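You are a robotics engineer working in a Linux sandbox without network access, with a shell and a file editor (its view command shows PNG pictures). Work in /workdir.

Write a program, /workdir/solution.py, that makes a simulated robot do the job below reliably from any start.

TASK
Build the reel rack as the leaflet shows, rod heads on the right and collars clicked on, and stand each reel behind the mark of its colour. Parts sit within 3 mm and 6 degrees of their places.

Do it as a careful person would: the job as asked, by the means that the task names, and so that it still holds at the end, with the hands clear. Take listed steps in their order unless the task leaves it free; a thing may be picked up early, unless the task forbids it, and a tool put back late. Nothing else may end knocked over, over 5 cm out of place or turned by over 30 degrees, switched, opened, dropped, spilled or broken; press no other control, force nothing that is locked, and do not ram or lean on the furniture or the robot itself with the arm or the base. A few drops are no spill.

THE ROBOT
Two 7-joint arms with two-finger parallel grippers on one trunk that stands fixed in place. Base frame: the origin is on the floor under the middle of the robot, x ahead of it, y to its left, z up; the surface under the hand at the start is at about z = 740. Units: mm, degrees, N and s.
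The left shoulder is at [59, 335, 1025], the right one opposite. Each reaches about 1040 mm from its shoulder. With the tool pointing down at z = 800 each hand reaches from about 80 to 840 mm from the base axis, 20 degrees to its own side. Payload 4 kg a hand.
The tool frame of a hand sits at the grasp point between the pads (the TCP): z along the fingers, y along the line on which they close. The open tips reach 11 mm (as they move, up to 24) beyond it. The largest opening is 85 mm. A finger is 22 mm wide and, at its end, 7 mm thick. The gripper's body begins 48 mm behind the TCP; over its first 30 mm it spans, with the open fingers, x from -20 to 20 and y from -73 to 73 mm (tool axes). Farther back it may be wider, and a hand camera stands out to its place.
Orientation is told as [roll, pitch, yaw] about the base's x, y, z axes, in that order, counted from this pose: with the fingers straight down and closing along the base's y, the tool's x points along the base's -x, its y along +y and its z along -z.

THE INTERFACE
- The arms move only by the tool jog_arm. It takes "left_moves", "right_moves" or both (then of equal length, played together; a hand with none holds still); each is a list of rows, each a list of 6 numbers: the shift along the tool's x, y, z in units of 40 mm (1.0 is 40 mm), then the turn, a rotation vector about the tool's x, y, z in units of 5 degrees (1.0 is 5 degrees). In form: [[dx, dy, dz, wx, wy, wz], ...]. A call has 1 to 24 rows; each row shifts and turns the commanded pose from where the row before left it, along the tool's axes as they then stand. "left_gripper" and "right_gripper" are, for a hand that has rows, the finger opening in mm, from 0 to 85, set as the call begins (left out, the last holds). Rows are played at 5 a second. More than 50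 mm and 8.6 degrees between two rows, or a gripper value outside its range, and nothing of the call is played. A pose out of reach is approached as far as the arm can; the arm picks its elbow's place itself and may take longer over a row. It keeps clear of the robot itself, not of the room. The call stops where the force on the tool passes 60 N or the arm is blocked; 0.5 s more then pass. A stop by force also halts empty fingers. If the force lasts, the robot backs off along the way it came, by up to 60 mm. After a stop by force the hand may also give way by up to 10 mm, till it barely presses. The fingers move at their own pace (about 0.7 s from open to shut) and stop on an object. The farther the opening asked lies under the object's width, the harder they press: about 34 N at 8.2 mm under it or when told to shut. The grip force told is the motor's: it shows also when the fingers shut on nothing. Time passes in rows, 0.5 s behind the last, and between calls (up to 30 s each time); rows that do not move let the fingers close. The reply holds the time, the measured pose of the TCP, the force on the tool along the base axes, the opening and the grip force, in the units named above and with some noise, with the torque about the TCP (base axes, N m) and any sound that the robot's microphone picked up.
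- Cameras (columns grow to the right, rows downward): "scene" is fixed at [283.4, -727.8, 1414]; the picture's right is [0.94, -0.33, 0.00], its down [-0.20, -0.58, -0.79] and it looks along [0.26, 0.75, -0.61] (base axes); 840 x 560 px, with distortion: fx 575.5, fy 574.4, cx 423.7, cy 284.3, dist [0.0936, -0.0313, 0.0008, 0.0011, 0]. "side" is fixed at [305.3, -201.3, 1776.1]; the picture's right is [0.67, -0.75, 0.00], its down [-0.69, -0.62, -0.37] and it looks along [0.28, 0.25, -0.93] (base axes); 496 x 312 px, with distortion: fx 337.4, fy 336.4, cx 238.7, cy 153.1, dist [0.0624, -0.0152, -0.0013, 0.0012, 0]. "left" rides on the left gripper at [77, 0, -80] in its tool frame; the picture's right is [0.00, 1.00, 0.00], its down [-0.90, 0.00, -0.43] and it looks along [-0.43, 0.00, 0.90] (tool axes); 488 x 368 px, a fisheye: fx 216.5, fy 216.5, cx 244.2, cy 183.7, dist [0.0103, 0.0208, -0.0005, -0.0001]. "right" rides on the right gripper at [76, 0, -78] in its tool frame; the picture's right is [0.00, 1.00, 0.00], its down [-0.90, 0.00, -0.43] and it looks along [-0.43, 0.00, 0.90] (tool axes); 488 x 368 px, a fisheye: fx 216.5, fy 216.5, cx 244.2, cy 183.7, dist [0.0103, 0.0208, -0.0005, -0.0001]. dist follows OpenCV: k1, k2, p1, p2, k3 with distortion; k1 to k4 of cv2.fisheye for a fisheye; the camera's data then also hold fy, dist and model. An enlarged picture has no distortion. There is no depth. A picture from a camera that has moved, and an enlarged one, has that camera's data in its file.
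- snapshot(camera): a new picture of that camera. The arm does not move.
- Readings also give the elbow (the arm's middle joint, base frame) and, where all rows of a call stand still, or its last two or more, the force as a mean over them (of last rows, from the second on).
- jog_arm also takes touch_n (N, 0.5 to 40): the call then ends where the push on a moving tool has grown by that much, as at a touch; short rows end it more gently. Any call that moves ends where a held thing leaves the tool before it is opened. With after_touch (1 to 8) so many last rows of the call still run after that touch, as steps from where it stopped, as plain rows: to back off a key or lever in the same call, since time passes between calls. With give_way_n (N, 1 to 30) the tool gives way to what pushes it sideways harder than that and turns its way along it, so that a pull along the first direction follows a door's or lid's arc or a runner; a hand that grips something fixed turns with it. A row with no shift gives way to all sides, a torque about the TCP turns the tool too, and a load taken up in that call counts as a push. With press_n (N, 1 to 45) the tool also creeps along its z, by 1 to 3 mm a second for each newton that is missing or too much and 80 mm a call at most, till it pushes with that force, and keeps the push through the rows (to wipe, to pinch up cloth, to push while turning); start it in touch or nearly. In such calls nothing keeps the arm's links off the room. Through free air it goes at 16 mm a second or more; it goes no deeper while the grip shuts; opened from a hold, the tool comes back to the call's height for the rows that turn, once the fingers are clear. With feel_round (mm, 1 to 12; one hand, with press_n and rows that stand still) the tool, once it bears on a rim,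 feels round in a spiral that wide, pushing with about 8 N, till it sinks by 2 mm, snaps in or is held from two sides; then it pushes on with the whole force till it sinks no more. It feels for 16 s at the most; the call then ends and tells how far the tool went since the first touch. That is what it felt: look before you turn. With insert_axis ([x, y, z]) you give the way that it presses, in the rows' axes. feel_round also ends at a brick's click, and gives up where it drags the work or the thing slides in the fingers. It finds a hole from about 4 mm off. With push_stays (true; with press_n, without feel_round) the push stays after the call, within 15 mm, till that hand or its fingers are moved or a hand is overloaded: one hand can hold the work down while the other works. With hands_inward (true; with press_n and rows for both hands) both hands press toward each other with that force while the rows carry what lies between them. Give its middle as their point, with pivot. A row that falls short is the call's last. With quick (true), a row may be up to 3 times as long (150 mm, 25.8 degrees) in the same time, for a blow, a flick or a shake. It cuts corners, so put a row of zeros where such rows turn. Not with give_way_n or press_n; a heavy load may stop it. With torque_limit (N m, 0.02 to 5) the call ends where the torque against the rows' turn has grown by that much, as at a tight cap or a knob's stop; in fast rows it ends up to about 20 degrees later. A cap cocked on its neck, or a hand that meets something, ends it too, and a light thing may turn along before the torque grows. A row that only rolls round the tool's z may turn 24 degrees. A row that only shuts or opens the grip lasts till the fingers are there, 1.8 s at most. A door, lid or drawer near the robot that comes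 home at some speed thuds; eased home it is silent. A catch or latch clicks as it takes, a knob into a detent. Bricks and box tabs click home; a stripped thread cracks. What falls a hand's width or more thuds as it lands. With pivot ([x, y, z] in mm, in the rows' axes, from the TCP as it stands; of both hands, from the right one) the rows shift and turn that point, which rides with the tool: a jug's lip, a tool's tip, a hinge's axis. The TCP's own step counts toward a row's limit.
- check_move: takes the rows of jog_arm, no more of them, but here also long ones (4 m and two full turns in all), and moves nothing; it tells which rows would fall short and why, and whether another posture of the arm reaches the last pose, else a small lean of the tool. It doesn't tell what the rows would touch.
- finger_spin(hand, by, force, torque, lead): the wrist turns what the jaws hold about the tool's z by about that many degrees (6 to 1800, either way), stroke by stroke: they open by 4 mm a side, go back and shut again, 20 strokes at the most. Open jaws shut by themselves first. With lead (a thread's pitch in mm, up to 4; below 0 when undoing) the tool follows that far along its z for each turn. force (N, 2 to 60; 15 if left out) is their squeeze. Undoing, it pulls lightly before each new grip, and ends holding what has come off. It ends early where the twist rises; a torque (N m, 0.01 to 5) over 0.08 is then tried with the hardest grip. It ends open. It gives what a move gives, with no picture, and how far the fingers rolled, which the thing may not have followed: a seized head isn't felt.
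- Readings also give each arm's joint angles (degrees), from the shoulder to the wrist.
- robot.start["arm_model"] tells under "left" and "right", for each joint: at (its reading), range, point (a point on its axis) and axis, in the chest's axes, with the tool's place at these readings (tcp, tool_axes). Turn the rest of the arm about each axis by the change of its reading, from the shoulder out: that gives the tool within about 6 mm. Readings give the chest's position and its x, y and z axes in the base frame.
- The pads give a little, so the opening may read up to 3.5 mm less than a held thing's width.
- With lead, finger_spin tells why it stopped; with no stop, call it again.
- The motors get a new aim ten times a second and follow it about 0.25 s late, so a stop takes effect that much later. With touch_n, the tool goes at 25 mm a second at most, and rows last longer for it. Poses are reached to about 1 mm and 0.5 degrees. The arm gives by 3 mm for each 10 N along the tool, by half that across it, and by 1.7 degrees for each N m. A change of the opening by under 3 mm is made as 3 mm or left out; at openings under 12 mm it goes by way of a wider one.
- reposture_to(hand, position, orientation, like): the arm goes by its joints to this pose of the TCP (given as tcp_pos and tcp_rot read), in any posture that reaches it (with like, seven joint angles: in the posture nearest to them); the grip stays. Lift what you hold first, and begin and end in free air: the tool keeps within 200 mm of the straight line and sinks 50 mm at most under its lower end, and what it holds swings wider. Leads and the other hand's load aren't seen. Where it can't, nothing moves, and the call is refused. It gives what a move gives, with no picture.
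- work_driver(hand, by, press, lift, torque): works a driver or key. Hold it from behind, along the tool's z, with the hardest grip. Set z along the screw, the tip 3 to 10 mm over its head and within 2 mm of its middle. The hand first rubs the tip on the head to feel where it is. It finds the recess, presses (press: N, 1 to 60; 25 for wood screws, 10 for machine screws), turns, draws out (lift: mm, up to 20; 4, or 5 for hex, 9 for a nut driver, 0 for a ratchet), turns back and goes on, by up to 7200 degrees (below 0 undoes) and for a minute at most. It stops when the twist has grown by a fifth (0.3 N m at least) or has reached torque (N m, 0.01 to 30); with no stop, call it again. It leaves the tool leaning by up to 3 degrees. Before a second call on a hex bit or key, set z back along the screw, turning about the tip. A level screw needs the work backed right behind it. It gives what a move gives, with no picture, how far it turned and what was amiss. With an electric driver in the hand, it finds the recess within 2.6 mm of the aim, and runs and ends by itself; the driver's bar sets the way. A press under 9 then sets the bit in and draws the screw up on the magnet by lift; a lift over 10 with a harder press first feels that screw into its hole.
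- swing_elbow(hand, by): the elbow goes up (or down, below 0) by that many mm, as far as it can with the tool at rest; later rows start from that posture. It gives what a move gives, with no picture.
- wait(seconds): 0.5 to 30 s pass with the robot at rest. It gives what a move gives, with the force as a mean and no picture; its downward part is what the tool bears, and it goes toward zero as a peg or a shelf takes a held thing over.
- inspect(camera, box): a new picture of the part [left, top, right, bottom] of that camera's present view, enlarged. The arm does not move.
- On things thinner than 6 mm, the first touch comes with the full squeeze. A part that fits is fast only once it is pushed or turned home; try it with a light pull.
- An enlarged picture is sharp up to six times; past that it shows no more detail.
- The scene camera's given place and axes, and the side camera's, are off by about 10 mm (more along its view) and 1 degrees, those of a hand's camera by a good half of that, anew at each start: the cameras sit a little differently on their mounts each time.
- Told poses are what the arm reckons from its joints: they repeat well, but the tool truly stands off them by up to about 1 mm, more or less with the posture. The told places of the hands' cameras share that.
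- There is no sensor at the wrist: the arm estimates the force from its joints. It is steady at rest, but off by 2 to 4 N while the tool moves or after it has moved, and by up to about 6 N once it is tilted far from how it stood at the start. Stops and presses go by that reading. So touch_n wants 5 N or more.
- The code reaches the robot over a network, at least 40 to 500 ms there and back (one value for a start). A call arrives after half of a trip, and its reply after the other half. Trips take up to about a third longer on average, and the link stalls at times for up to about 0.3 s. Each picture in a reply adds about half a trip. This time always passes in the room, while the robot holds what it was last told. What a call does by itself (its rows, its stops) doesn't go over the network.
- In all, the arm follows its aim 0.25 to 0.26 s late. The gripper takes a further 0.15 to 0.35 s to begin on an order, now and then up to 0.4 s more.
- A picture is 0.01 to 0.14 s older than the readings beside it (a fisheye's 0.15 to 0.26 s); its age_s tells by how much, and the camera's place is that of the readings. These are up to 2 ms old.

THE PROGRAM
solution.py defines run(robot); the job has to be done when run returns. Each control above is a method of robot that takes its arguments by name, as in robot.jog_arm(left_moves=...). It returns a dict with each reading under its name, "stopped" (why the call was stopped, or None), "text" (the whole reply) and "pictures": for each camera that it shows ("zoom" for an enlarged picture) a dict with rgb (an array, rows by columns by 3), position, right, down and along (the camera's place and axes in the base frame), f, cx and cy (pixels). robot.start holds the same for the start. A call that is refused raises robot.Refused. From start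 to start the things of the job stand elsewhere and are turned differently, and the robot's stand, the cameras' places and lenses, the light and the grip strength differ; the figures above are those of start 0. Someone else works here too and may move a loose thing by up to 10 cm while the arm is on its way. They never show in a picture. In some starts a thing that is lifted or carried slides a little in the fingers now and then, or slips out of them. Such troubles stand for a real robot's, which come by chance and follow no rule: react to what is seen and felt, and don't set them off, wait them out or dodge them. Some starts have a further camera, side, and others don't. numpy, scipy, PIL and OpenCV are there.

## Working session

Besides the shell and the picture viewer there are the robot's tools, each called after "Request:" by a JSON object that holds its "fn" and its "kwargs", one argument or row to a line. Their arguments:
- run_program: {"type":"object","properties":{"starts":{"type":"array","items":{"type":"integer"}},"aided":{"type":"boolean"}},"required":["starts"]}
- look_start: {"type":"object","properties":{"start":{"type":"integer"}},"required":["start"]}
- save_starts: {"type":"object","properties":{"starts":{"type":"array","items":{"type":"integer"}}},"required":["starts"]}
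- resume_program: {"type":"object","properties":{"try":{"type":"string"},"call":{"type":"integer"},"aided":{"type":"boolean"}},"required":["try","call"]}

Start 0 reads:
t: 0.0
left_tcp_pos: [480.8, 254.4, 1040.9]
left_tcp_rot: [0.0, 0.0, 0.2]
left_force: [0.0, 0.0, 0.0]
left_moment: [0.0, 0.0, 0.0]
left_finger_gap: 85.2
left_grasp_force: 0.0
left_joint angles: [-7.5, 18.9, -24.4, 86.5, 7.9, 76.4, 162.2]
left_elbow: [192.1, 353.0, 1424.0]
right_tcp_pos: [432.9, -154.3, 1082.1]
right_tcp_rot: [0.0, 0.0, 0.1]
right_force: [0.0, 0.0, 0.0]
right_moment: [0.0, 0.0, 0.0]
right_finger_gap: 85.2
right_grasp_force: 0.1
right_joint angles: [-9.7, 20.3, -50.1, 82.5, 15.5, 84.4, 139.9]
right_elbow: [197.9, -361.0, 1421.0]
chest position: [0.0, -0.2, 1024.8]
chest axes: [[1.0, 0.0004, 0.0], [-0.0004, 1.0, 0.0], [0.0, 0.0, 1.0]]
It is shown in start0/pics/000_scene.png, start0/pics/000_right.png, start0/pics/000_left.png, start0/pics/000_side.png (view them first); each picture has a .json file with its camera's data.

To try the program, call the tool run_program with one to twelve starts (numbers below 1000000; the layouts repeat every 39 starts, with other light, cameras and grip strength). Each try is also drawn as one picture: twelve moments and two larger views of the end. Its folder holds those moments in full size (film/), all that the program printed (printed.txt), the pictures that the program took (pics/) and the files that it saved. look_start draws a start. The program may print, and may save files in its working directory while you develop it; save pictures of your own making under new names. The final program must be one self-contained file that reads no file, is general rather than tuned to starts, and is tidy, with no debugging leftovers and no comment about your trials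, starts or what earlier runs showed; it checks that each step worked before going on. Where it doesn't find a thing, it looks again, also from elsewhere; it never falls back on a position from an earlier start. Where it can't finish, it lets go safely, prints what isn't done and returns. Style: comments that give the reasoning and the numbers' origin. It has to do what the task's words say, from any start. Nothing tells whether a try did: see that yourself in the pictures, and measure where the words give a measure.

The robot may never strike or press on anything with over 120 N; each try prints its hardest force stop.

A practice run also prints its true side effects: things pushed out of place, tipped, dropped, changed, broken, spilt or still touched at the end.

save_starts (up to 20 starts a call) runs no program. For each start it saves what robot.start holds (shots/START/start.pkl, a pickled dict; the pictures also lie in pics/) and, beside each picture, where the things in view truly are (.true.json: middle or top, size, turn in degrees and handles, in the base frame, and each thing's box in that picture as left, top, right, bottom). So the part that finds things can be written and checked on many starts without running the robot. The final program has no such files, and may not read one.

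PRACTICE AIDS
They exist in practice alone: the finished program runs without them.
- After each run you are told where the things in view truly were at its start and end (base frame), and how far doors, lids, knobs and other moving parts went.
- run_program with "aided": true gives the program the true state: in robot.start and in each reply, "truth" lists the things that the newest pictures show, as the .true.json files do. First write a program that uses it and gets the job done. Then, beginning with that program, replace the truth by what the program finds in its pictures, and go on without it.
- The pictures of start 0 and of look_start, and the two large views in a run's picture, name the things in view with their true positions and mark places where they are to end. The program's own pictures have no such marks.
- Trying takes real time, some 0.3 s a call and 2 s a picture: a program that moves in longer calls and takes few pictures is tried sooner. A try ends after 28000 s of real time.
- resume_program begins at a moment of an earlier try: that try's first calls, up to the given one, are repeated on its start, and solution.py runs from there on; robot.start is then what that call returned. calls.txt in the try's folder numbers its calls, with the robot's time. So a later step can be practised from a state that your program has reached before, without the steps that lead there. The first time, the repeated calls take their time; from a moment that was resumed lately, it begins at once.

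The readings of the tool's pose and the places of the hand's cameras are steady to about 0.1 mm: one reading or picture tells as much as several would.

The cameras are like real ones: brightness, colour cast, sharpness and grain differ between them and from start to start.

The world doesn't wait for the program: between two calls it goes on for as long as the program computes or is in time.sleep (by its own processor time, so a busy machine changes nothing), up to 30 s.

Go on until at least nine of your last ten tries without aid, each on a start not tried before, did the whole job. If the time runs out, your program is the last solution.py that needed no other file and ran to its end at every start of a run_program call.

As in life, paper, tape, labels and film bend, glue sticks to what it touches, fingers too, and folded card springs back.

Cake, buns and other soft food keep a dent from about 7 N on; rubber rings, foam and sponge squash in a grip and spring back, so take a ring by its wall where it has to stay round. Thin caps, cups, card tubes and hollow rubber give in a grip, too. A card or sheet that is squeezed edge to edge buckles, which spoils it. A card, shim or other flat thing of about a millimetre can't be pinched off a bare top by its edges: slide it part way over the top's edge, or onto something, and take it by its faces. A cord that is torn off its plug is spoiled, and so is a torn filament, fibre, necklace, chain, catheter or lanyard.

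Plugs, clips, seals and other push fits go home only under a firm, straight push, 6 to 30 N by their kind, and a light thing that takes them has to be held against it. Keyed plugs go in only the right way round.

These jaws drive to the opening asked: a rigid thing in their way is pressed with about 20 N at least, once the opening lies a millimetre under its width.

```bash
cd /workdir; ls -laR . | head -60; cat start0/pics/*.json | head -200; nproc; free -g; python3 -c "import cv2, scipy, numpy, sys; print(cv2.__version__, scipy.__version__, numpy.__version__, sys.version)"
```

```text
.:
total 16
drwxr-xr-x  4 agent agent 4096 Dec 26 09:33 .
drwxr-xr-x 22 root  root  4096 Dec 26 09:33 ..
drwxr-xr-x  2 agent agent 4096 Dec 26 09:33 pics
drwxr-xr-x  3 agent agent 4096 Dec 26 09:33 start0

./pics:
total 8
drwxr-xr-x 2 agent agent 4096 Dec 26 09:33 .
drwxr-xr-x 4 agent agent 4096 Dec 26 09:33 ..

./start0:
total 12
drwxr-xr-x 3 agent agent 4096 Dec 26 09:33 .
drwxr-xr-x 4 agent agent 4096 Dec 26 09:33 ..
drwxr-xr-x 2 agent agent 4096 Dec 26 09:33 pics

./start0/pics:
total 1468
drwxr-xr-x 2 agent agent   4096 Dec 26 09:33 .
drwxr-xr-x 3 agent agent   4096 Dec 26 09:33 ..
-rw-r--r-- 1 agent agent    271 Jan  1  1970 000_left.json
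-rw-r--r-- 1 agent agent 299812 Jan  1  1970 000_left.png
-rw-r--r-- 1 agent agent    270 Jan  1  1970 000_right.json
-rw-r--r-- 1 agent agent 294190 Jan  1  1970 000_right.png
-rw-r--r-- 1 agent agent    274 Jan  1  1970 000_scene.json
-rw-r--r-- 1 agent agent 636125 Jan  1  1970 000_scene.png
-rw-r--r-- 1 agent agent    276 Jan  1  1970 000_side.json
-rw-r--r-- 1 agent agent 239119 Jan  1  1970 000_side.png
{"position": [403.3, 254.3, 1121.4], "right": [-0.0034, 1.0, -0.0012], "down": [0.9032, 0.0036, 0.4292], "along": [0.4292, 0.0004, -0.9032], "f": 216.5, "cx": 244.2, "cy": 183.7, "fy": 216.5, "dist": [0.0103, 0.0208, -0.0005, -0.0001], "model": "fisheye", "age_s": 0.242}{"position": [357.5, -154.2, 1160.7], "right": [-0.0018, 1.0, -0.0004], "down": [0.903, 0.0018, 0.4297], "along": [0.4297, 0.0004, -0.903], "f": 216.5, "cx": 244.2, "cy": 183.7, "fy": 216.5, "dist": [0.0103, 0.0208, -0.0005, -0.0001], "model": "fisheye", "age_s": 0.176}{"position": [283.4, -727.8, 1414.0], "right": [0.945, -0.3271, 0.0], "down": [-0.2002, -0.5783, -0.7909], "along": [0.2587, 0.7474, -0.6119], "f": 575.5, "cx": 423.7, "cy": 284.3, "fy": 574.4, "dist": [0.0936, -0.0313, 0.0008, 0.0011, 0], "model": "radial", "age_s": 0.077}{"position": [305.3, -201.3, 1776.1], "right": [0.6653, -0.7466, 0.0], "down": [-0.6931, -0.6176, -0.3716], "along": [0.2774, 0.2472, -0.9284], "f": 337.4, "cx": 238.7, "cy": 153.1, "fy": 336.4, "dist": [0.0624, -0.0152, -0.0013, 0.0012, 0], "model": "radial", "age_s": 0.087}2
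               total        used        free      shared  buff/cache   available
Mem:               3           0           3           0           0           3
Swap:              0           0           0
4.12.0 1.16.1 2.3.5 3.13.15 (main, Aug  5 2026, 12:25:43) [GCC 15.3.0]
```

View /workdir/start0/pics/000_scene.png

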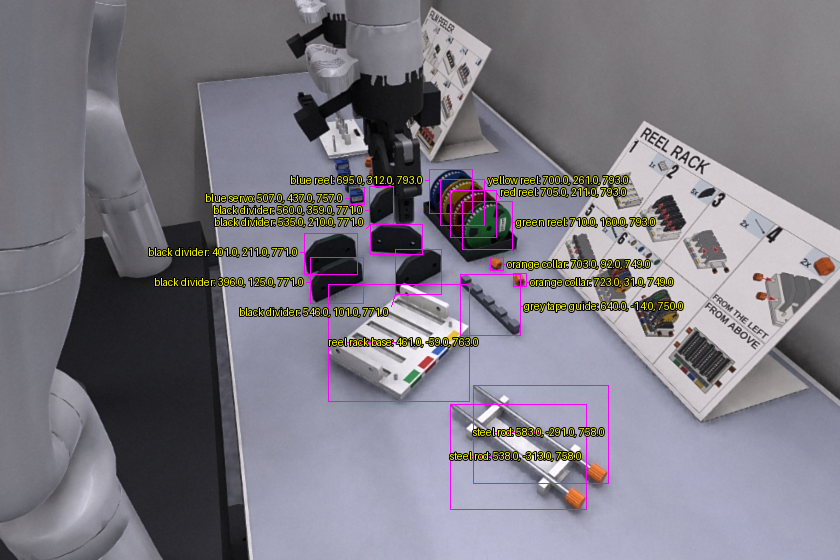

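View /workdir/start0/pics/000_right.png

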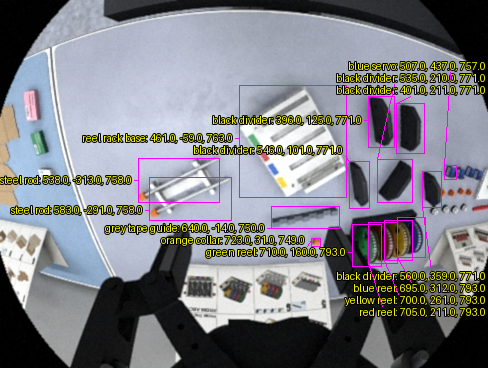

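View /workdir/start0/pics/000_left.png

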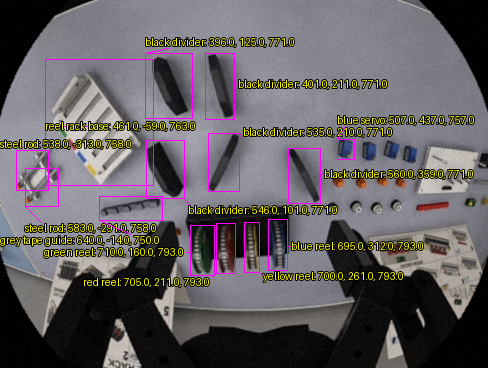

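View /workdir/start0/pics/000_side.png

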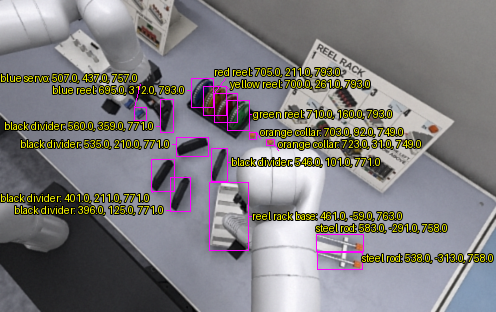

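Request:
{"fn": "save_starts", "kwargs": {
  "starts": [0,1,2,3,4,5,6,7,8,9,10,11,12,13,14,15,16,17,18,19]
}}

```text
shots/0: start.pkl, pics/000_scene.true.json, pics/000_right.true.json, pics/000_left.true.json, pics/000_side.true.json
shots/1: start.pkl, pics/000_scene.true.json, pics/000_right.true.json, pics/000_left.true.json, pics/000_side.true.json
shots/2: start.pkl, pics/000_scene.true.json, pics/000_right.true.json, pics/000_left.true.json, pics/000_side.true.json
shots/3: start.pkl, pics/000_scene.true.json, pics/000_right.true.json, pics/000_left.true.json, pics/000_side.true.json
shots/4: start.pkl, pics/000_scene.true.json, pics/000_right.true.json, pics/000_left.true.json, pics/000_side.true.json
shots/5: start.pkl, pics/000_scene.true.json, pics/000_right.true.json, pics/000_left.true.json, pics/000_side.true.json
shots/6: start.pkl, pics/000_scene.true.json, pics/000_right.true.json, pics/000_left.true.json, pics/000_side.true.json
shots/7: start.pkl, pics/000_scene.true.json, pics/000_right.true.json, pics/000_left.true.json, pics/000_side.true.json
shots/8: start.pkl, pics/000_scene.true.json, pics/000_right.true.json, pics/000_left.true.json, pics/000_side.true.json
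shots/9: start.pkl, pics/000_scene.true.json, pics/000_right.true.json, pics/000_left.true.json, pics/000_side.true.json
shots/10: start.pkl, pics/000_scene.true.json, pics/000_right.true.json, pics/000_left.true.json, pics/000_side.true.json
shots/11: start.pkl, pics/000_scene.true.json, pics/000_right.true.json, pics/000_left.true.json, pics/000_side.true.json
shots/12: start.pkl, pics/000_scene.true.json, pics/000_right.true.json, pics/000_left.true.json, pics/000_side.true.json
shots/13: start.pkl, pics/000_scene.true.json, pics/000_right.true.json, pics/000_left.true.json, pics/000_side.true.json
shots/14: start.pkl, pics/000_scene.true.json, pics/000_right.true.json, pics/000_left.true.json, pics/000_side.true.json
shots/15: start.pkl, pics/000_scene.true.json, pics/000_right.true.json, pics/000_left.true.json, pics/000_side.true.json
shots/16: start.pkl, pics/000_scene.true.json, pics/000_right.true.json, pics/000_left.true.json, pics/000_side.true.json
shots/17: start.pkl, pics/000_scene.true.json, pics/000_right.true.json, pics/000_left.true.json, pics/000_side.true.json
shots/18: start.pkl, pics/000_scene.true.json, pics/000_right.true.json, pics/000_left.true.json, pics/000_side.true.json
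shots/19: start.pkl, pics/000_scene.true.json, pics/000_right.true.json, pics/000_left.true.json, pics/000_side.true.json
```

```bash
cd /workdir; cat > solution.py <<'EOF'
import numpy as np
from PIL import Image
def run(robot):
    print({k:(v if k not in('pictures',) else list(v)) for k,v in robot.start.items()})
    print([m for m in dir(robot) if not m.startswith('_')])
    for i,b in enumerate([[550,110,840,430],[600,130,740,270],[700,190,840,330],[550,210,690,350],[650,280,790,420],[320,270,480,410],[440,370,620,520],[420,160,540,270],[450,245,550,345],[295,215,455,315]]):
        r=robot.inspect(camera='scene',box=b)
        print(r['text'])
        p=r['pictures']['zoom']
        print({k:(v if k!='rgb' else v.shape) for k,v in p.items()})
EOF
```

```text
(no output)
```

Request:
{"fn": "run_program", "kwargs": {
  "starts": [0],
  "aided": true
}}

```text
start 0: the program ran to its end; ended at 4 s after 10 calls; force stops 0; side effects: none; picture: runs/002_start0/film.png
truly, at the start (base frame, mm): reel rack base middle [461.0, -59.0, 763.0], turned 34.0 degrees; black divider middle [560.0, 359.0, 771.0], turned -59.0 degrees; black divider middle [401.0, 211.0, 771.0], turned -76.0 degrees; black divider middle [396.0, 125.0, 771.0], turned -70.0 degrees; black divider middle [535.0, 210.0, 771.0], turned -117.0 degrees; black divider middle [546.0, 101.0, 771.0], turned -68.0 degrees; steel rod middle [538.0, -313.0, 758.0], turned 24.0 degrees; steel rod middle [583.0, -291.0, 758.0], turned 24.0 degrees; grey tape guide middle [640.0, -14.0, 750.0], turned -79.0 degrees; blue reel middle [695.0, 312.0, 793.0], turned 42.0 degrees; yellow reel middle [700.0, 261.0, 793.0], turned 42.0 degrees; red reel middle [705.0, 211.0, 793.0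], turned 42.0 degrees; green reel middle [710.0, 160.0, 793.0], turned 42.0 degrees; orange collar middle [703.0, 92.0, 749.0], turned 94.0 degrees; orange collar middle [723.0, 31.0, 749.0], turned 61.0 degrees; blue servo middle [507.0, 437.0, 757.0], turned -93.0 degrees
truly, at the end (base frame, mm): reel rack base middle [461.0, -59.0, 763.0], turned 34.0 degrees; black divider middle [560.0, 359.0, 771.0], turned -59.0 degrees; black divider middle [401.0, 211.0, 771.0], turned -76.0 degrees; black divider middle [396.0, 125.0, 771.0], turned -70.0 degrees; black divider middle [535.0, 210.0, 771.0], turned -117.0 degrees; black divider middle [546.0, 101.0, 771.0], turned -68.0 degrees; steel rod middle [538.0, -313.0, 758.0], turned 24.0 degrees; steel rod middle [583.0, -291.0, 758.0], turned 24.0 degrees; grey tape guide middle [640.0, -14.0, 750.0], turned -79.0 degrees; blue reel middle [695.0, 312.0, 793.0], turned 42.0 degrees; yellow reel middle [700.0, 261.0, 793.0], turned 42.0 degrees; red reel middle [705.0, 211.0, 793.0], turned 42.0 degrees; green reel middle [710.0, 160.0, 793.0], turned 42.0 degrees; orange collar middle [703.0, 92.0, 749.0], turned 94.0 degrees; orange collar middle [723.0, 31.0, 749.0], turned 61.0 degrees; blue servo middle [507.0, 437.0, 757.0], turned -93.0 degrees
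f': 2346.7, 'cx': -562.8, 'cy': 621.6, 'age_s': 0.105, 'rgb': (564, 840, 3)}
4.11 times; it has an f, cx and cy of its own
{'position': array([ 283.4, -727.8, 1414. ]), 'right': array([ 0.945 , -0.3271,  0.    ]), 'down': array([-0.2002, -0.5783, -0.7909]), 'along': array([ 0.2587,  0.7474, -0.6119]), 'f': 2364.4, 'cx': -871.2, 'cy': 380.3, 'age_s': 0.097, 'rgb': (564, 840, 3)}
4.05 times; it has an f, cx and cy of its own
{'position': array([ 283.4, -727.8, 1414. ]), 'right': array([ 0.945 , -0.3271,  0.    ]), 'down': array([-0.2002, -0.5783, -0.7909]), 'along': array([ 0.2587,  0.7474, -0.6119]), 'f': 2329.3, 'cx': -362.8, 'cy': 299.4, 'age_s': 0.108, 'rgb': (564, 840, 3)}
4.10 times; it has an f, cx and cy of its own
{'position': array([ 283.4, -727.8, 1414. ]), 'right': array([ 0.945 , -0.3271,  0.    ]), 'down': array([-0.2002, -0.5783, -0.7909]), 'along': array([ 0.2587,  0.7474, -0.6119]), 'f': 2357.6, 'cx': -761.1, 'cy': 17.8, 'age_s': 0.09, 'rgb': (564, 840, 3)}
4.04 times; it has an f, cx and cy of its own
{'position': array([ 283.4, -727.8, 1414. ]), 'right': array([ 0.945 , -0.3271,  0.    ]), 'down': array([-0.2002, -0.5783, -0.7909]), 'along': array([ 0.2587,  0.7474, -0.6119]), 'f': 2325.4, 'cx': 515.4, 'cy': 57.7, 'age_s': 0.081, 'rgb': (564, 840, 3)}
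3.82 times; it has an f, cx and cy of its own
{'position': array([ 283.4, -727.8, 1414. ]), 'right': array([ 0.945 , -0.3271,  0.    ]), 'down': array([-0.2002, -0.5783, -0.7909]), 'along': array([ 0.2587,  0.7474, -0.6119]), 'f': 2196.6, 'cx': 19.8, 'cy': -323.5, 'age_s': 0.092, 'rgb': (564, 840, 3)}
5.14 times; it has an f, cx and cy of its own
{'position': array([ 283.4, -727.8, 1414. ]), 'right': array([ 0.945 , -0.3271,  0.    ]), 'down': array([-0.2002, -0.5783, -0.7909]), 'along': array([ 0.2587,  0.7474, -0.6119]), 'f': 2958.5, 'cx': 131.8, 'cy': 637.8, 'age_s': 0.104, 'rgb': (564, 840, 3)}
5.64 times; it has an f, cx and cy of its own
{'position': array([ 283.4, -727.8, 1414. ]), 'right': array([ 0.945 , -0.3271,  0.    ]), 'down': array([-0.2002, -0.5783, -0.7909]), 'along': array([ 0.2587,  0.7474, -0.6119]), 'f': 3245.1, 'cx': -8.4, 'cy': 221.8, 'age_s': 0.095, 'rgb': (564, 840, 3)}
5.27 times; it has an f, cx and cy of its own
{'position': array([ 283.4, -727.8, 1414. ]), 'right': array([ 0.945 , -0.3271,  0.    ]), 'down': array([-0.2002, -0.5783, -0.7909]), 'along': array([ 0.2587,  0.7474, -0.6119]), 'f': 3030.4, 'cx': 675.0, 'cy': 383.5, 'age_s': 0.087, 'rgb': (564, 840, 3)}
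```

```bash
cd /workdir; ls -R runs/002_start0; head -c 7000 runs/002_start0/printed.txt; echo; cat shots/0/pics/000_scene.true.json
```

```text
runs/002_start0:
calls.txt
film
film.png
pics
printed.txt
solution.py

runs/002_start0/film:
00_0s.png
01_0s.png
02_0s.png
03_0s.png
04_0s.png
05_0s.png
06_4s.png
07_4s.png
08_4s.png
09_4s.png
10_4s.png
11_4s.png

runs/002_start0/pics:
000_left.json
000_left.png
000_right.json
000_right.png
000_scene.json
000_scene.png
000_side.json
000_side.png
001_zoom.json
001_zoom.png
002_zoom.json
002_zoom.png
003_zoom.json
003_zoom.png
004_zoom.json
004_zoom.png
005_zoom.json
005_zoom.png
006_zoom.json
006_zoom.png
007_zoom.json
007_zoom.png
008_zoom.json
008_zoom.png
009_zoom.json
009_zoom.png
010_zoom.json
010_zoom.png
{'stopped': None, 'text': 't: 0.0\nleft_tcp_pos: [480.8, 254.4, 1040.9]\nleft_tcp_rot: [0.0, 0.0, 0.2]\nleft_force: [0.0, 0.0, 0.0]\nleft_moment: [0.0, 0.0, 0.0]\nleft_finger_gap: 85.2\nleft_grasp_force: 0.0\nleft_joint angles: [-7.5, 18.9, -24.4, 86.5, 7.9, 76.4, 162.2]\nleft_elbow: [192.1, 353.0, 1424.0]\nright_tcp_pos: [432.9, -154.3, 1082.1]\nright_tcp_rot: [0.0, 0.0, 0.1]\nright_force: [0.0, 0.0, 0.0]\nright_moment: [0.0, 0.0, 0.0]\nright_finger_gap: 85.2\nright_grasp_force: 0.1\nright_joint angles: [-9.7, 20.3, -50.1, 82.5, 15.5, 84.4, 139.9]\nright_elbow: [197.9, -361.0, 1421.0]\nchest position: [0.0, -0.2, 1024.8]\nchest axes: [[1.0, 0.0004, 0.0], [-0.0004, 1.0, 0.0], [0.0, 0.0, 1.0]]', 't': 0.0, 'left_tcp_pos': [480.8, 254.4, 1040.9], 'left_tcp_rot': [0.0, 0.0, 0.2], 'left_force': [0.0, 0.0, 0.0], 'left_moment': [0.0, 0.0, 0.0], 'left_finger_gap': 85.2, 'left_grasp_force': 0.0, 'left_joint angles': [-7.5, 18.9, -24.4, 86.5, 7.9, 76.4, 162.2], 'left_elbow': [192.1, 353.0, 1424.0], 'right_tcp_pos': [432.9, -154.3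, 1082.1], 'right_tcp_rot': [0.0, 0.0, 0.1], 'right_force': [0.0, 0.0, 0.0], 'right_moment': [0.0, 0.0, 0.0], 'right_finger_gap': 85.2, 'right_grasp_force': 0.1, 'right_joint angles': [-9.7, 20.3, -50.1, 82.5, 15.5, 84.4, 139.9], 'right_elbow': [197.9, -361.0, 1421.0], 'chest position': [0.0, -0.2, 1024.8], 'chest axes': [[1.0, 0.0004, 0.0], [-0.0004, 1.0, 0.0], [0.0, 0.0, 1.0]], 'truth': [{'name': 'reel rack base', 'centre': [461.0, -59.0, 763.0], 'size': [186.0, 149.0, 46.0], 'yaw': 34.0, 'tilt': 0, 'foot_top_z': [740.0, 786.0]}, {'name': 'black divider', 'centre': [560.0, 359.0, 771.0], 'size': [12.0, 104.0, 62.0], 'yaw': -59.0, 'tilt': 0, 'foot_top_z': [740.0, 802.0]}, {'name': 'black divider', 'centre': [401.0, 211.0, 771.0], 'size': [12.0, 104.0, 62.0], 'yaw': -76.0, 'tilt': 0, 'foot_top_z': [740.0, 802.0]}, {'name': 'black divider', 'centre': [396.0, 125.0, 771.0], 'size': [12.0, 104.0, 62.0], 'yaw': -70.0, 'tilt': 0, 'foot_top_z': [740.0, 802.0]}, {'name': 'black divider', 'centre': [535.0, 210.0, 771.0], 'size': [12.0, 104.0, 62.0], 'yaw': -117.0, 'tilt': 0, 'foot_top_z': [740.0, 802.0]}, {'name': 'black divider', 'centre': [546.0, 101.0, 771.0], 'size': [12.0, 104.0, 62.0], 'yaw': -68.0, 'tilt': 0, 'foot_top_z': [740.0, 802.0]}, {'name': 'steel rod', 'centre': [538.0, -313.0, 758.0], 'size': [18.0, 18.0, 217.0], 'yaw': 24.0, 'tilt': 90, 'foot_top_z': [749.0, 767.0]}, {'name': 'steel rod', 'centre': [583.0, -291.0, 758.0], 'size': [18.0, 18.0, 217.0], 'yaw': 24.0, 'tilt': 90, 'foot_top_z': [749.0, 767.0]}, {'name': 'grey tape guide', 'centre': [640.0, -14.0, 750.0], 'size': [164.0, 14.0, 20.0], 'yaw': -79.0, 'tilt': 0, 'foot_top_z': [740.0, 760.0]}, {'name': 'blue reel', 'centre': [695.0, 312.0, 793.0], 'size': [102.0, 102.0, 20.0], 'yaw': 42.0, 'tilt': 90, 'foot_top_z':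 [742.0, 844.0]}, {'name': 'yellow reel', 'centre': [700.0, 261.0, 793.0], 'size': [102.0, 102.0, 20.0], 'yaw': 42.0, 'tilt': 90, 'foot_top_z': [742.0, 844.0]}, {'name': 'red reel', 'centre': [705.0, 211.0, 793.0], 'size': [102.0, 102.0, 20.0], 'yaw': 42.0, 'tilt': 90, 'foot_top_z': [742.0, 844.0]}, {'name': 'green reel', 'centre': [710.0, 160.0, 793.0], 'size': [102.0, 102.0, 20.0], 'yaw': 42.0, 'tilt': 90, 'foot_top_z': [742.0, 844.0]}, {'name': 'orange collar', 'centre': [703.0, 92.0, 749.0], 'size': [17.0, 20.0, 17.0], 'yaw': 94.0, 'tilt': 90, 'foot_top_z': [740.0, 757.0]}, {'name': 'orange collar', 'centre': [723.0, 31.0, 749.0], 'size': [17.0, 20.0, 17.0], 'yaw': 61.0, 'tilt': 90, 'foot_top_z': [740.0, 757.0]}, {'name': 'blue servo', 'centre': [507.0, 437.0, 757.0], 'size': [18.0, 32.0, 34.0], 'yaw': -93.0, 'tilt': 0, 'foot_top_z': [740.0, 774.0]}], 'pictures': ['scene', 'right', 'left', 'side'], 'arm_model': {'left': {'at': [-7.48, 18.9, -24.45, 86.47, 7.9, 76.38, 162.19], 'range': [[-175.0, 175.0], [-126.0, 126.0], [-175.0, 175.0], [2.0, 145.0], [-175.0, 175.0], [-117.0, 117.0], [-175.0, 175.0]], 'point': [[60.0, 330.0, -128.4], [59.3, 335.3, 0.0], [126.0, 350.5, 199.0], [191.9, 353.3, 398.9], [383.1, 285.7, 350.6], [481.1, 254.3, 325.6], [481.0, 254.1, 158.1]], 'axis': [[0.0, 0.0, -1.0], [-0.1302, 0.9915, 0.0], [0.3211, 0.0422, 0.9461], [0.2697, 0.9536, -0.134], [0.9259, -0.295, -0.2361], [0.3035, 0.9528, -0.0005], [-0.0007, -0.0003, -1.0]], 'slides': [False, False, False, False, False, False, False], 'tcp': [480.9, 254.1, 16.1], 'tool_axes': [[-1.0, -0.0025, 0.0007], [-0.0025, 1.0, -0.0003], [-0.0007, -0.0003, -1.0]]}, 'right': {'at': [-9.73, 20.3, -50.15, 82.53, 15.5, 84.35, 139.88], 'range': [[-175.0, 175.0], [-126.0, 126.0], [-175.0, 175.0], [2.0, 145.0], [-175.0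, 175.0], [-117.0, 117.0], [-175.0, 175.0]], 'point': [[60.0, -330.0, -128.4], [59.1, -335.3, 0.0], [130.0, -353.9, 197.3], [198.1, -361.4, 396.3], [352.7, -222.8, 377.5], [433.2, -154.7, 367.0], [433.0, -154.5, 199.6]], 'axis': [[0.0, 0.0, 1.0], [0.1689, 0.9856, 0.0], [-0.342, 0.0586, -0.9379], [-0.6014, 0.7532, 0.2664], [-0.7604, -0.642, 0.0986], [-0.6451, 0.7641, 0.0005], [0.0004, -0.0003, 1.0]], 'slides': [False, False, False, False, False, False, False], 'tcp': [432.9, -154.5, 57.5], 'tool_axes': [[-1.0, -0.0009, 0.0004], [-0.0009, 1.0, 0.0003], [-0.0004, 0.0003, -1.0]]}}}
['Refused', 'start']
1.78 times; it has an f, cx and cy of its own
{'position': array([ 283.4, -727.8, 1414. ]), 'right': array([ 0.945 , -0.3271,  0.    ]), 'down': array([-0.2002, -0.5783, -0.7909]), 'along': array([ 0.2587,  0.7474, -0.6119]), 'f': 1024.5, 'cx': 98.5, 'cy': 307.2, 'age_s': 0.114, 'rgb': (564, 840, 3)}
4.08 times; it has an f, cx and cy of its own
{'position': array([ 283.4, -727.8, 1414. ]), 'right': array([ 0.945 , -0.3271,  0.    ]), 'down': array([-0.2002, -0.5783, -0.7909]), 'along': array([ 0.2587,  0.7474, -0.6119]), 'f': 2346.7, 'cx': -562.8, 'cy': 621.6, 'age_s': 0.105, 'rgb': (564, 840, 3)}
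4.11 times; it has an f, cx and cy of its own
{'position': array([ 283.4, -727.8, 1414. ]), 'right': array([ 0.945 , -0.3271,  0.    ]), 'down': array([-0.2002, -0.5783, -0.7909]), 'along': array([ 0.2587,  0.7474, -0.6119]), 'f': 2364.4, 'cx': -871.2, 'cy': 380.3, 'age_s': 0.097, 'rgb': (564, 840, 3)}
4.05 times; it has an f, cx and cy of its own
{'position': array([ 283.4, -727.8, 1414. ]), 'right': array([ 0.945 , -0.3271,  0.    ]), 'down': array([-0.2002, -0.5783, -0.7909]), 'along': array([ 0.2587,  0.7474, -0.6119]), 'f': 2329.3, 'cx': -362.8, 'cy': 299.4, 'age_s': 0.108, 'rgb': (564, 840, 3)}
4.10 times; it has an f, cx and cy of its own
{'position': array([ 283.4, -727.8, 1414. ]), 'right': array([ 0.945 , -0.3271,  0.    ]), 'down': array([-0.2002, -0.5783, -0.7909]), 'along': array([ 0.2587,  0.7474, -0.6119]), 'f': 2357.6, 'cx': -761.1, 'cy': 17.8, 'age_s': 0.09, 'rgb': (564, 840, 3)}
4.04 times; it has an f, cx and cy of its own
{'position': array([ 283.4, -727.8, 1414. ]), 'right': array([ 0.945 , -0.3271,  0.    ]), 'down': array([-0.2002, -0.5783, -0.7909]), 'along': array([ 0.2587,  0.7474, -0.6119]), '
{"time_s": 0.0, "things": [{"name": "reel rack base", "centre": [461.0, -59.0, 763.0], "size": [186.0, 149.0, 46.0], "yaw": 34.0, "tilt": 0, "foot_top_z": [740.0, 786.0], "box": [328, 284, 469, 401]}, {"name": "black divider", "centre": [560.0, 359.0, 771.0], "size": [12.0, 104.0, 62.0], "yaw": -59.0, "tilt": 0, "foot_top_z": [740.0, 802.0], "box": [369, 186, 393, 224]}, {"name": "black divider", "centre": [401.0, 211.0, 771.0], "size": [12.0, 104.0, 62.0], "yaw": -76.0, "tilt": 0, "foot_top_z": [740.0, 802.0], "box": [304, 233, 357, 274]}, {"name": "black divider", "centre": [396.0, 125.0, 771.0], "size": [12.0, 104.0, 62.0], "yaw": -70.0, "tilt": 0, "foot_top_z":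 [740.0, 802.0], "box": [310, 257, 363, 303]}, {"name": "black divider", "centre": [535.0, 210.0, 771.0], "size": [12.0, 104.0, 62.0], "yaw": -117.0, "tilt": 0, "foot_top_z": [740.0, 802.0], "box": [370, 224, 422, 254]}, {"name": "black divider", "centre": [546.0, 101.0, 771.0], "size": [12.0, 104.0, 62.0], "yaw": -68.0, "tilt": 0, "foot_top_z": [740.0, 802.0], "box": [395, 249, 441, 294]}, {"name": "steel rod", "centre": [538.0, -313.0, 758.0], "size": [18.0, 18.0, 217.0], "yaw": 24.0, "tilt": 90, "foot_top_z": [749.0, 767.0], "box": [450, 404, 586, 509]}, {"name": "steel rod", "centre": [583.0, -291.0, 758.0], "size": [18.0, 18.0, 217.0], "yaw": 24.0, "tilt": 90, "foot_top_z": [749.0, 767.0], "box": [473, 385, 608, 483]}, {"name": "grey tape guide", "centre": [640.0, -14.0, 750.0], "size": [164.0, 14.0, 20.0], "yaw": -79.0, "tilt": 0, "foot_top_z": [740.0, 760.0], "box": [460, 274, 520, 335]}, {"name": "blue reel", "centre": [695.0, 312.0, 793.0], "size": [102.0, 102.0, 20.0], "yaw": 42.0, "tilt": 90, "foot_top_z": [742.0, 844.0], "box": [429, 169, 472, 213]}, {"name": "yellow reel", "centre": [700.0, 261.0, 793.0], "size": [102.0, 102.0, 20.0], "yaw": 42.0, "tilt": 90, "foot_top_z": [742.0, 844.0], "box": [440, 179, 484, 225]}, {"name": "red reel", "centre": [705.0, 211.0, 793.0], "size": [102.0, 102.0, 20.0], "yaw": 42.0, "tilt": 90, "foot_top_z": [742.0, 844.0], "box": [450, 190, 496, 237]}, {"name": "green reel", "centre": [710.0, 160.0, 793.0], "size": [102.0, 102.0, 20.0], "yaw": 42.0, "tilt": 90, "foot_top_z": [742.0, 844.0], "box": [462, 201, 512, 249]}, {"name": "orange collar", "centre": [703.0, 92.0, 749.0], "size": [17.0, 20.0, 17.0], "yaw": 94.0, "tilt": 90, "foot_top_z": [740.0, 757.0], "box": [490, 257, 503, 270]}, {"name": "orange collar", "centre": [723.0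, 31.0, 749.0], "size": [17.0, 20.0, 17.0], "yaw": 61.0, "tilt": 90, "foot_top_z": [740.0, 757.0], "box": [513, 273, 526, 286]}, {"name": "blue servo", "centre": [507.0, 437.0, 757.0], "size": [18.0, 32.0, 34.0], "yaw": -93.0, "tilt": 0, "foot_top_z": [740.0, 774.0], "box": [349, 187, 364, 204]}]}
```

View /workdir/runs/002_start0/pics/001_zoom.png

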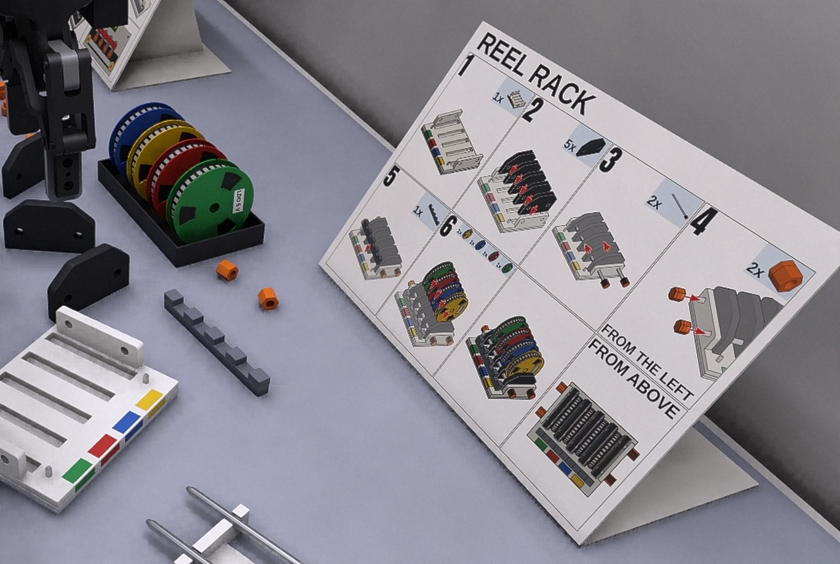

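View /workdir/runs/002_start0/pics/002_zoom.png

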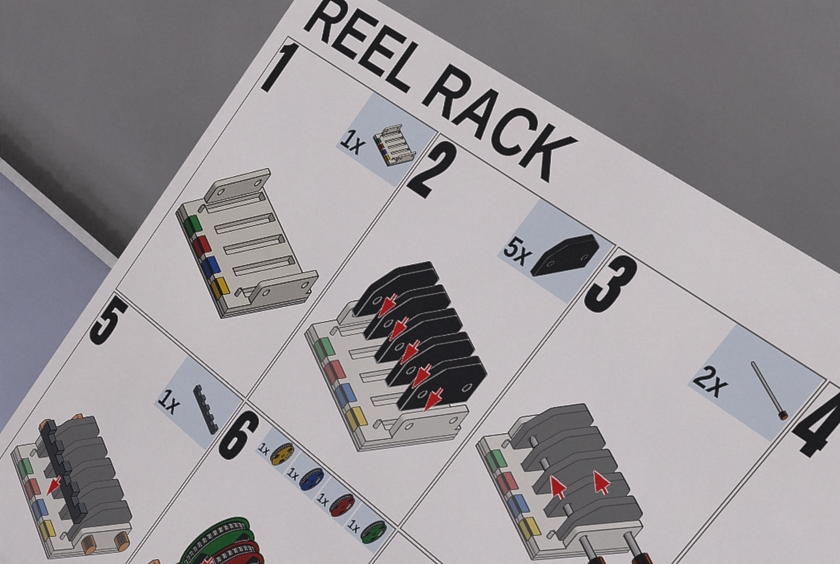

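View /workdir/runs/002_start0/pics/003_zoom.png

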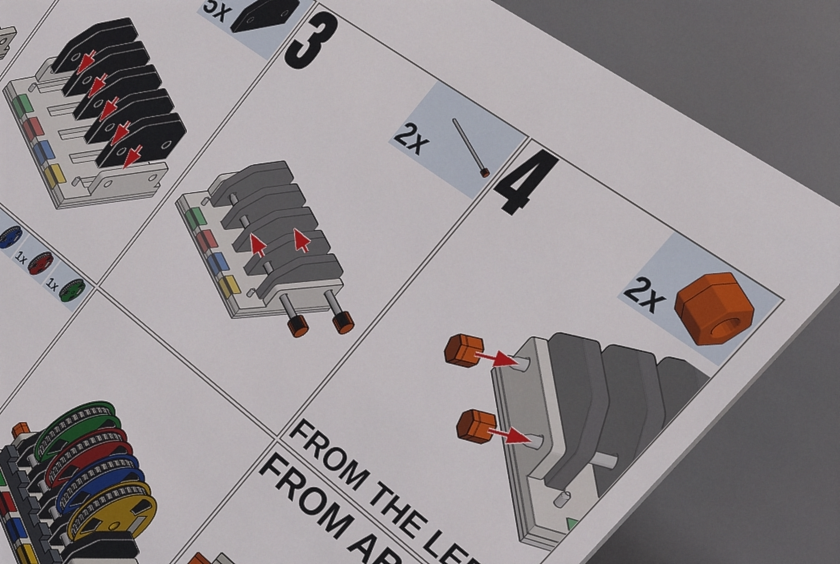

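View /workdir/runs/002_start0/pics/004_zoom.png

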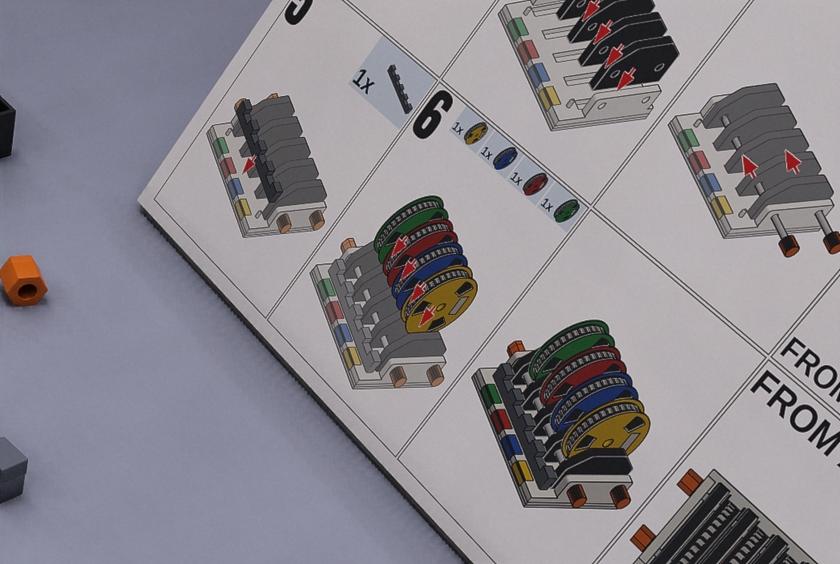

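View /workdir/runs/002_start0/pics/005_zoom.png

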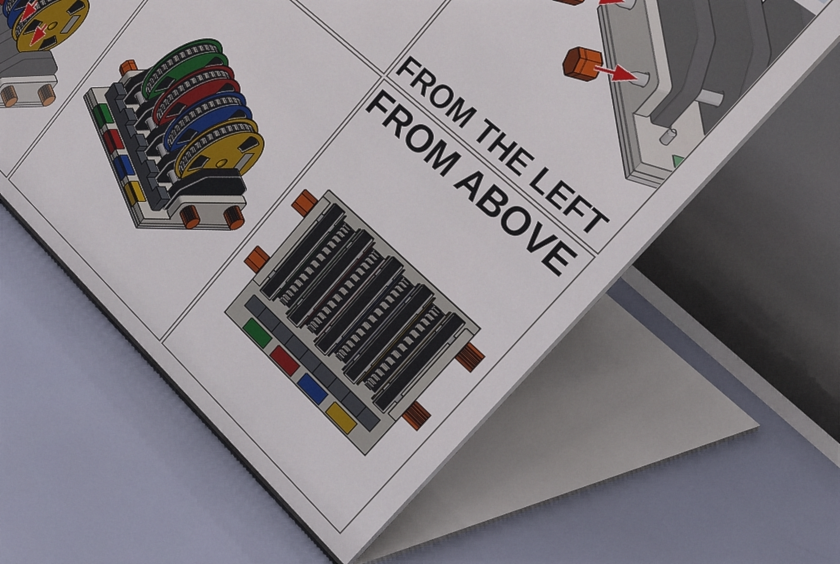

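View /workdir/runs/002_start0/pics/006_zoom.png

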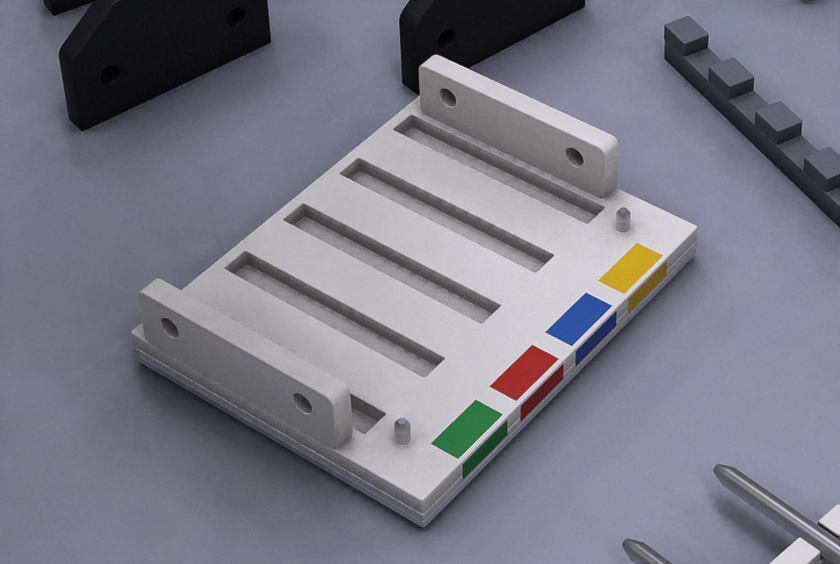

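View /workdir/runs/002_start0/pics/007_zoom.png

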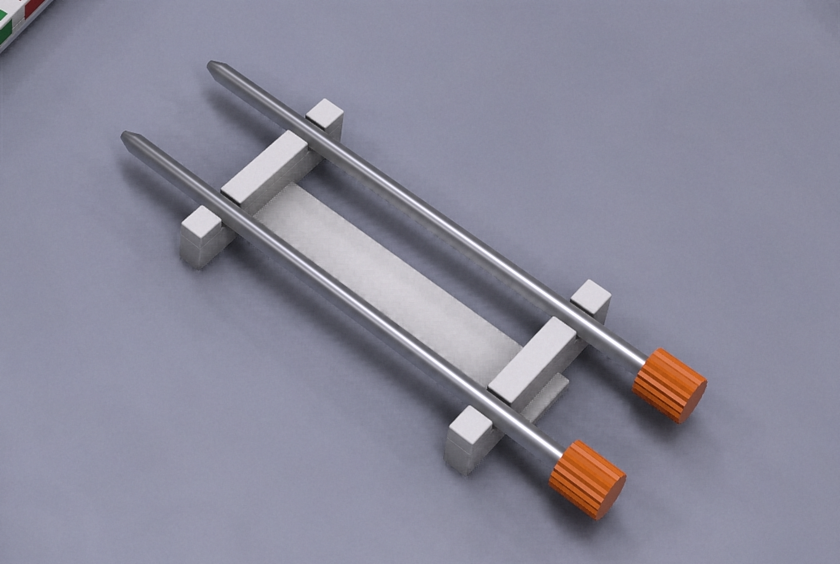

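View /workdir/runs/002_start0/pics/008_zoom.png

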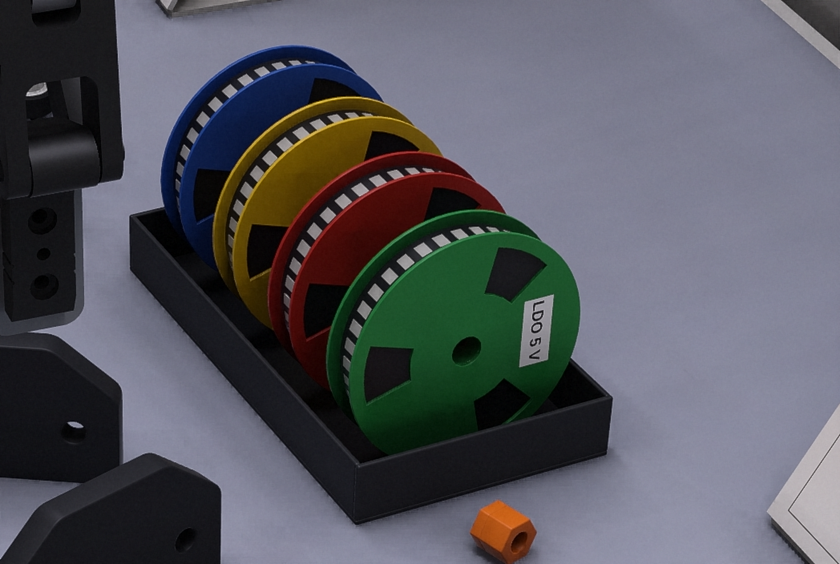

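View /workdir/runs/002_start0/pics/009_zoom.png

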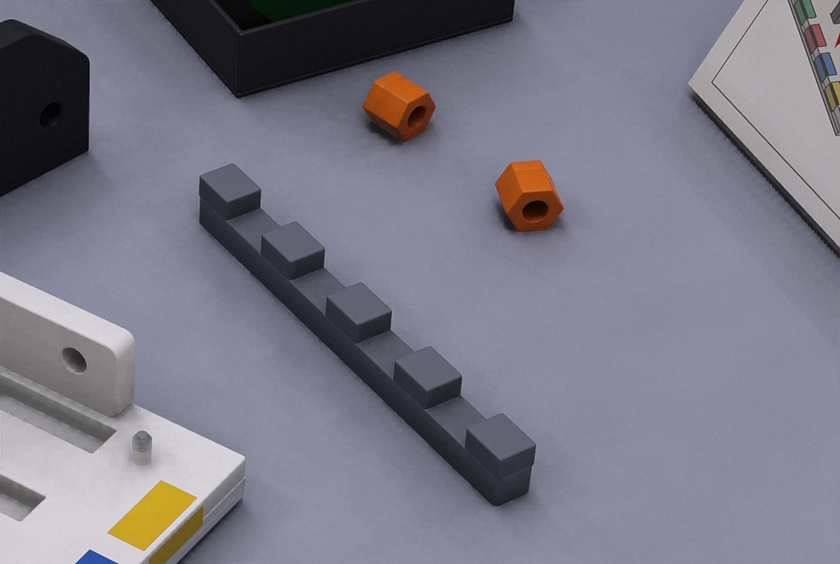

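View /workdir/runs/002_start0/pics/010_zoom.png

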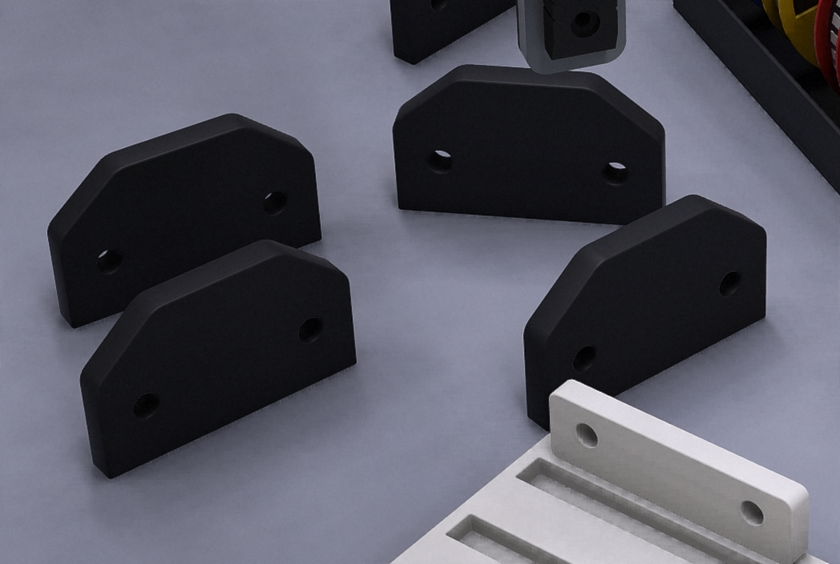

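View /workdir/runs/002_start0/film.png

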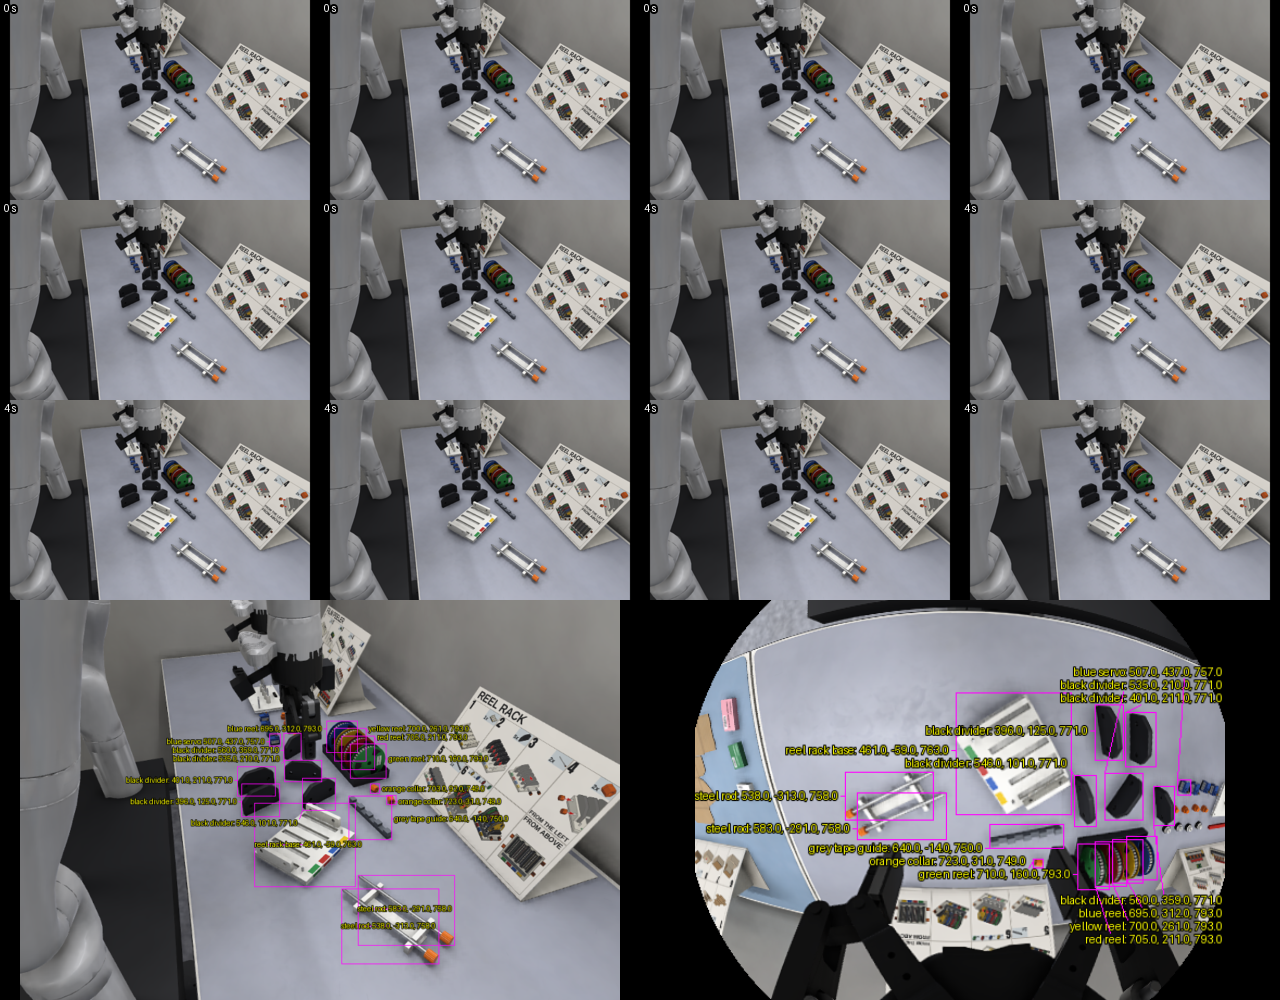

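Request:
{"fn": "save_starts", "kwargs": {
  "starts": [20,21,22,23,24,25]
}}

```text
shots/20: start.pkl, pics/000_scene.true.json, pics/000_right.true.json, pics/000_left.true.json, pics/000_side.true.json
shots/21: start.pkl, pics/000_scene.true.json, pics/000_right.true.json, pics/000_left.true.json, pics/000_side.true.json
shots/22: start.pkl, pics/000_scene.true.json, pics/000_right.true.json, pics/000_left.true.json, pics/000_side.true.json
shots/23: start.pkl, pics/000_scene.true.json, pics/000_right.true.json, pics/000_left.true.json, pics/000_side.true.json
shots/24: start.pkl, pics/000_scene.true.json, pics/000_right.true.json, pics/000_left.true.json, pics/000_side.true.json
shots/25: start.pkl, pics/000_scene.true.json, pics/000_right.true.json, pics/000_left.true.json, pics/000_side.true.json
```

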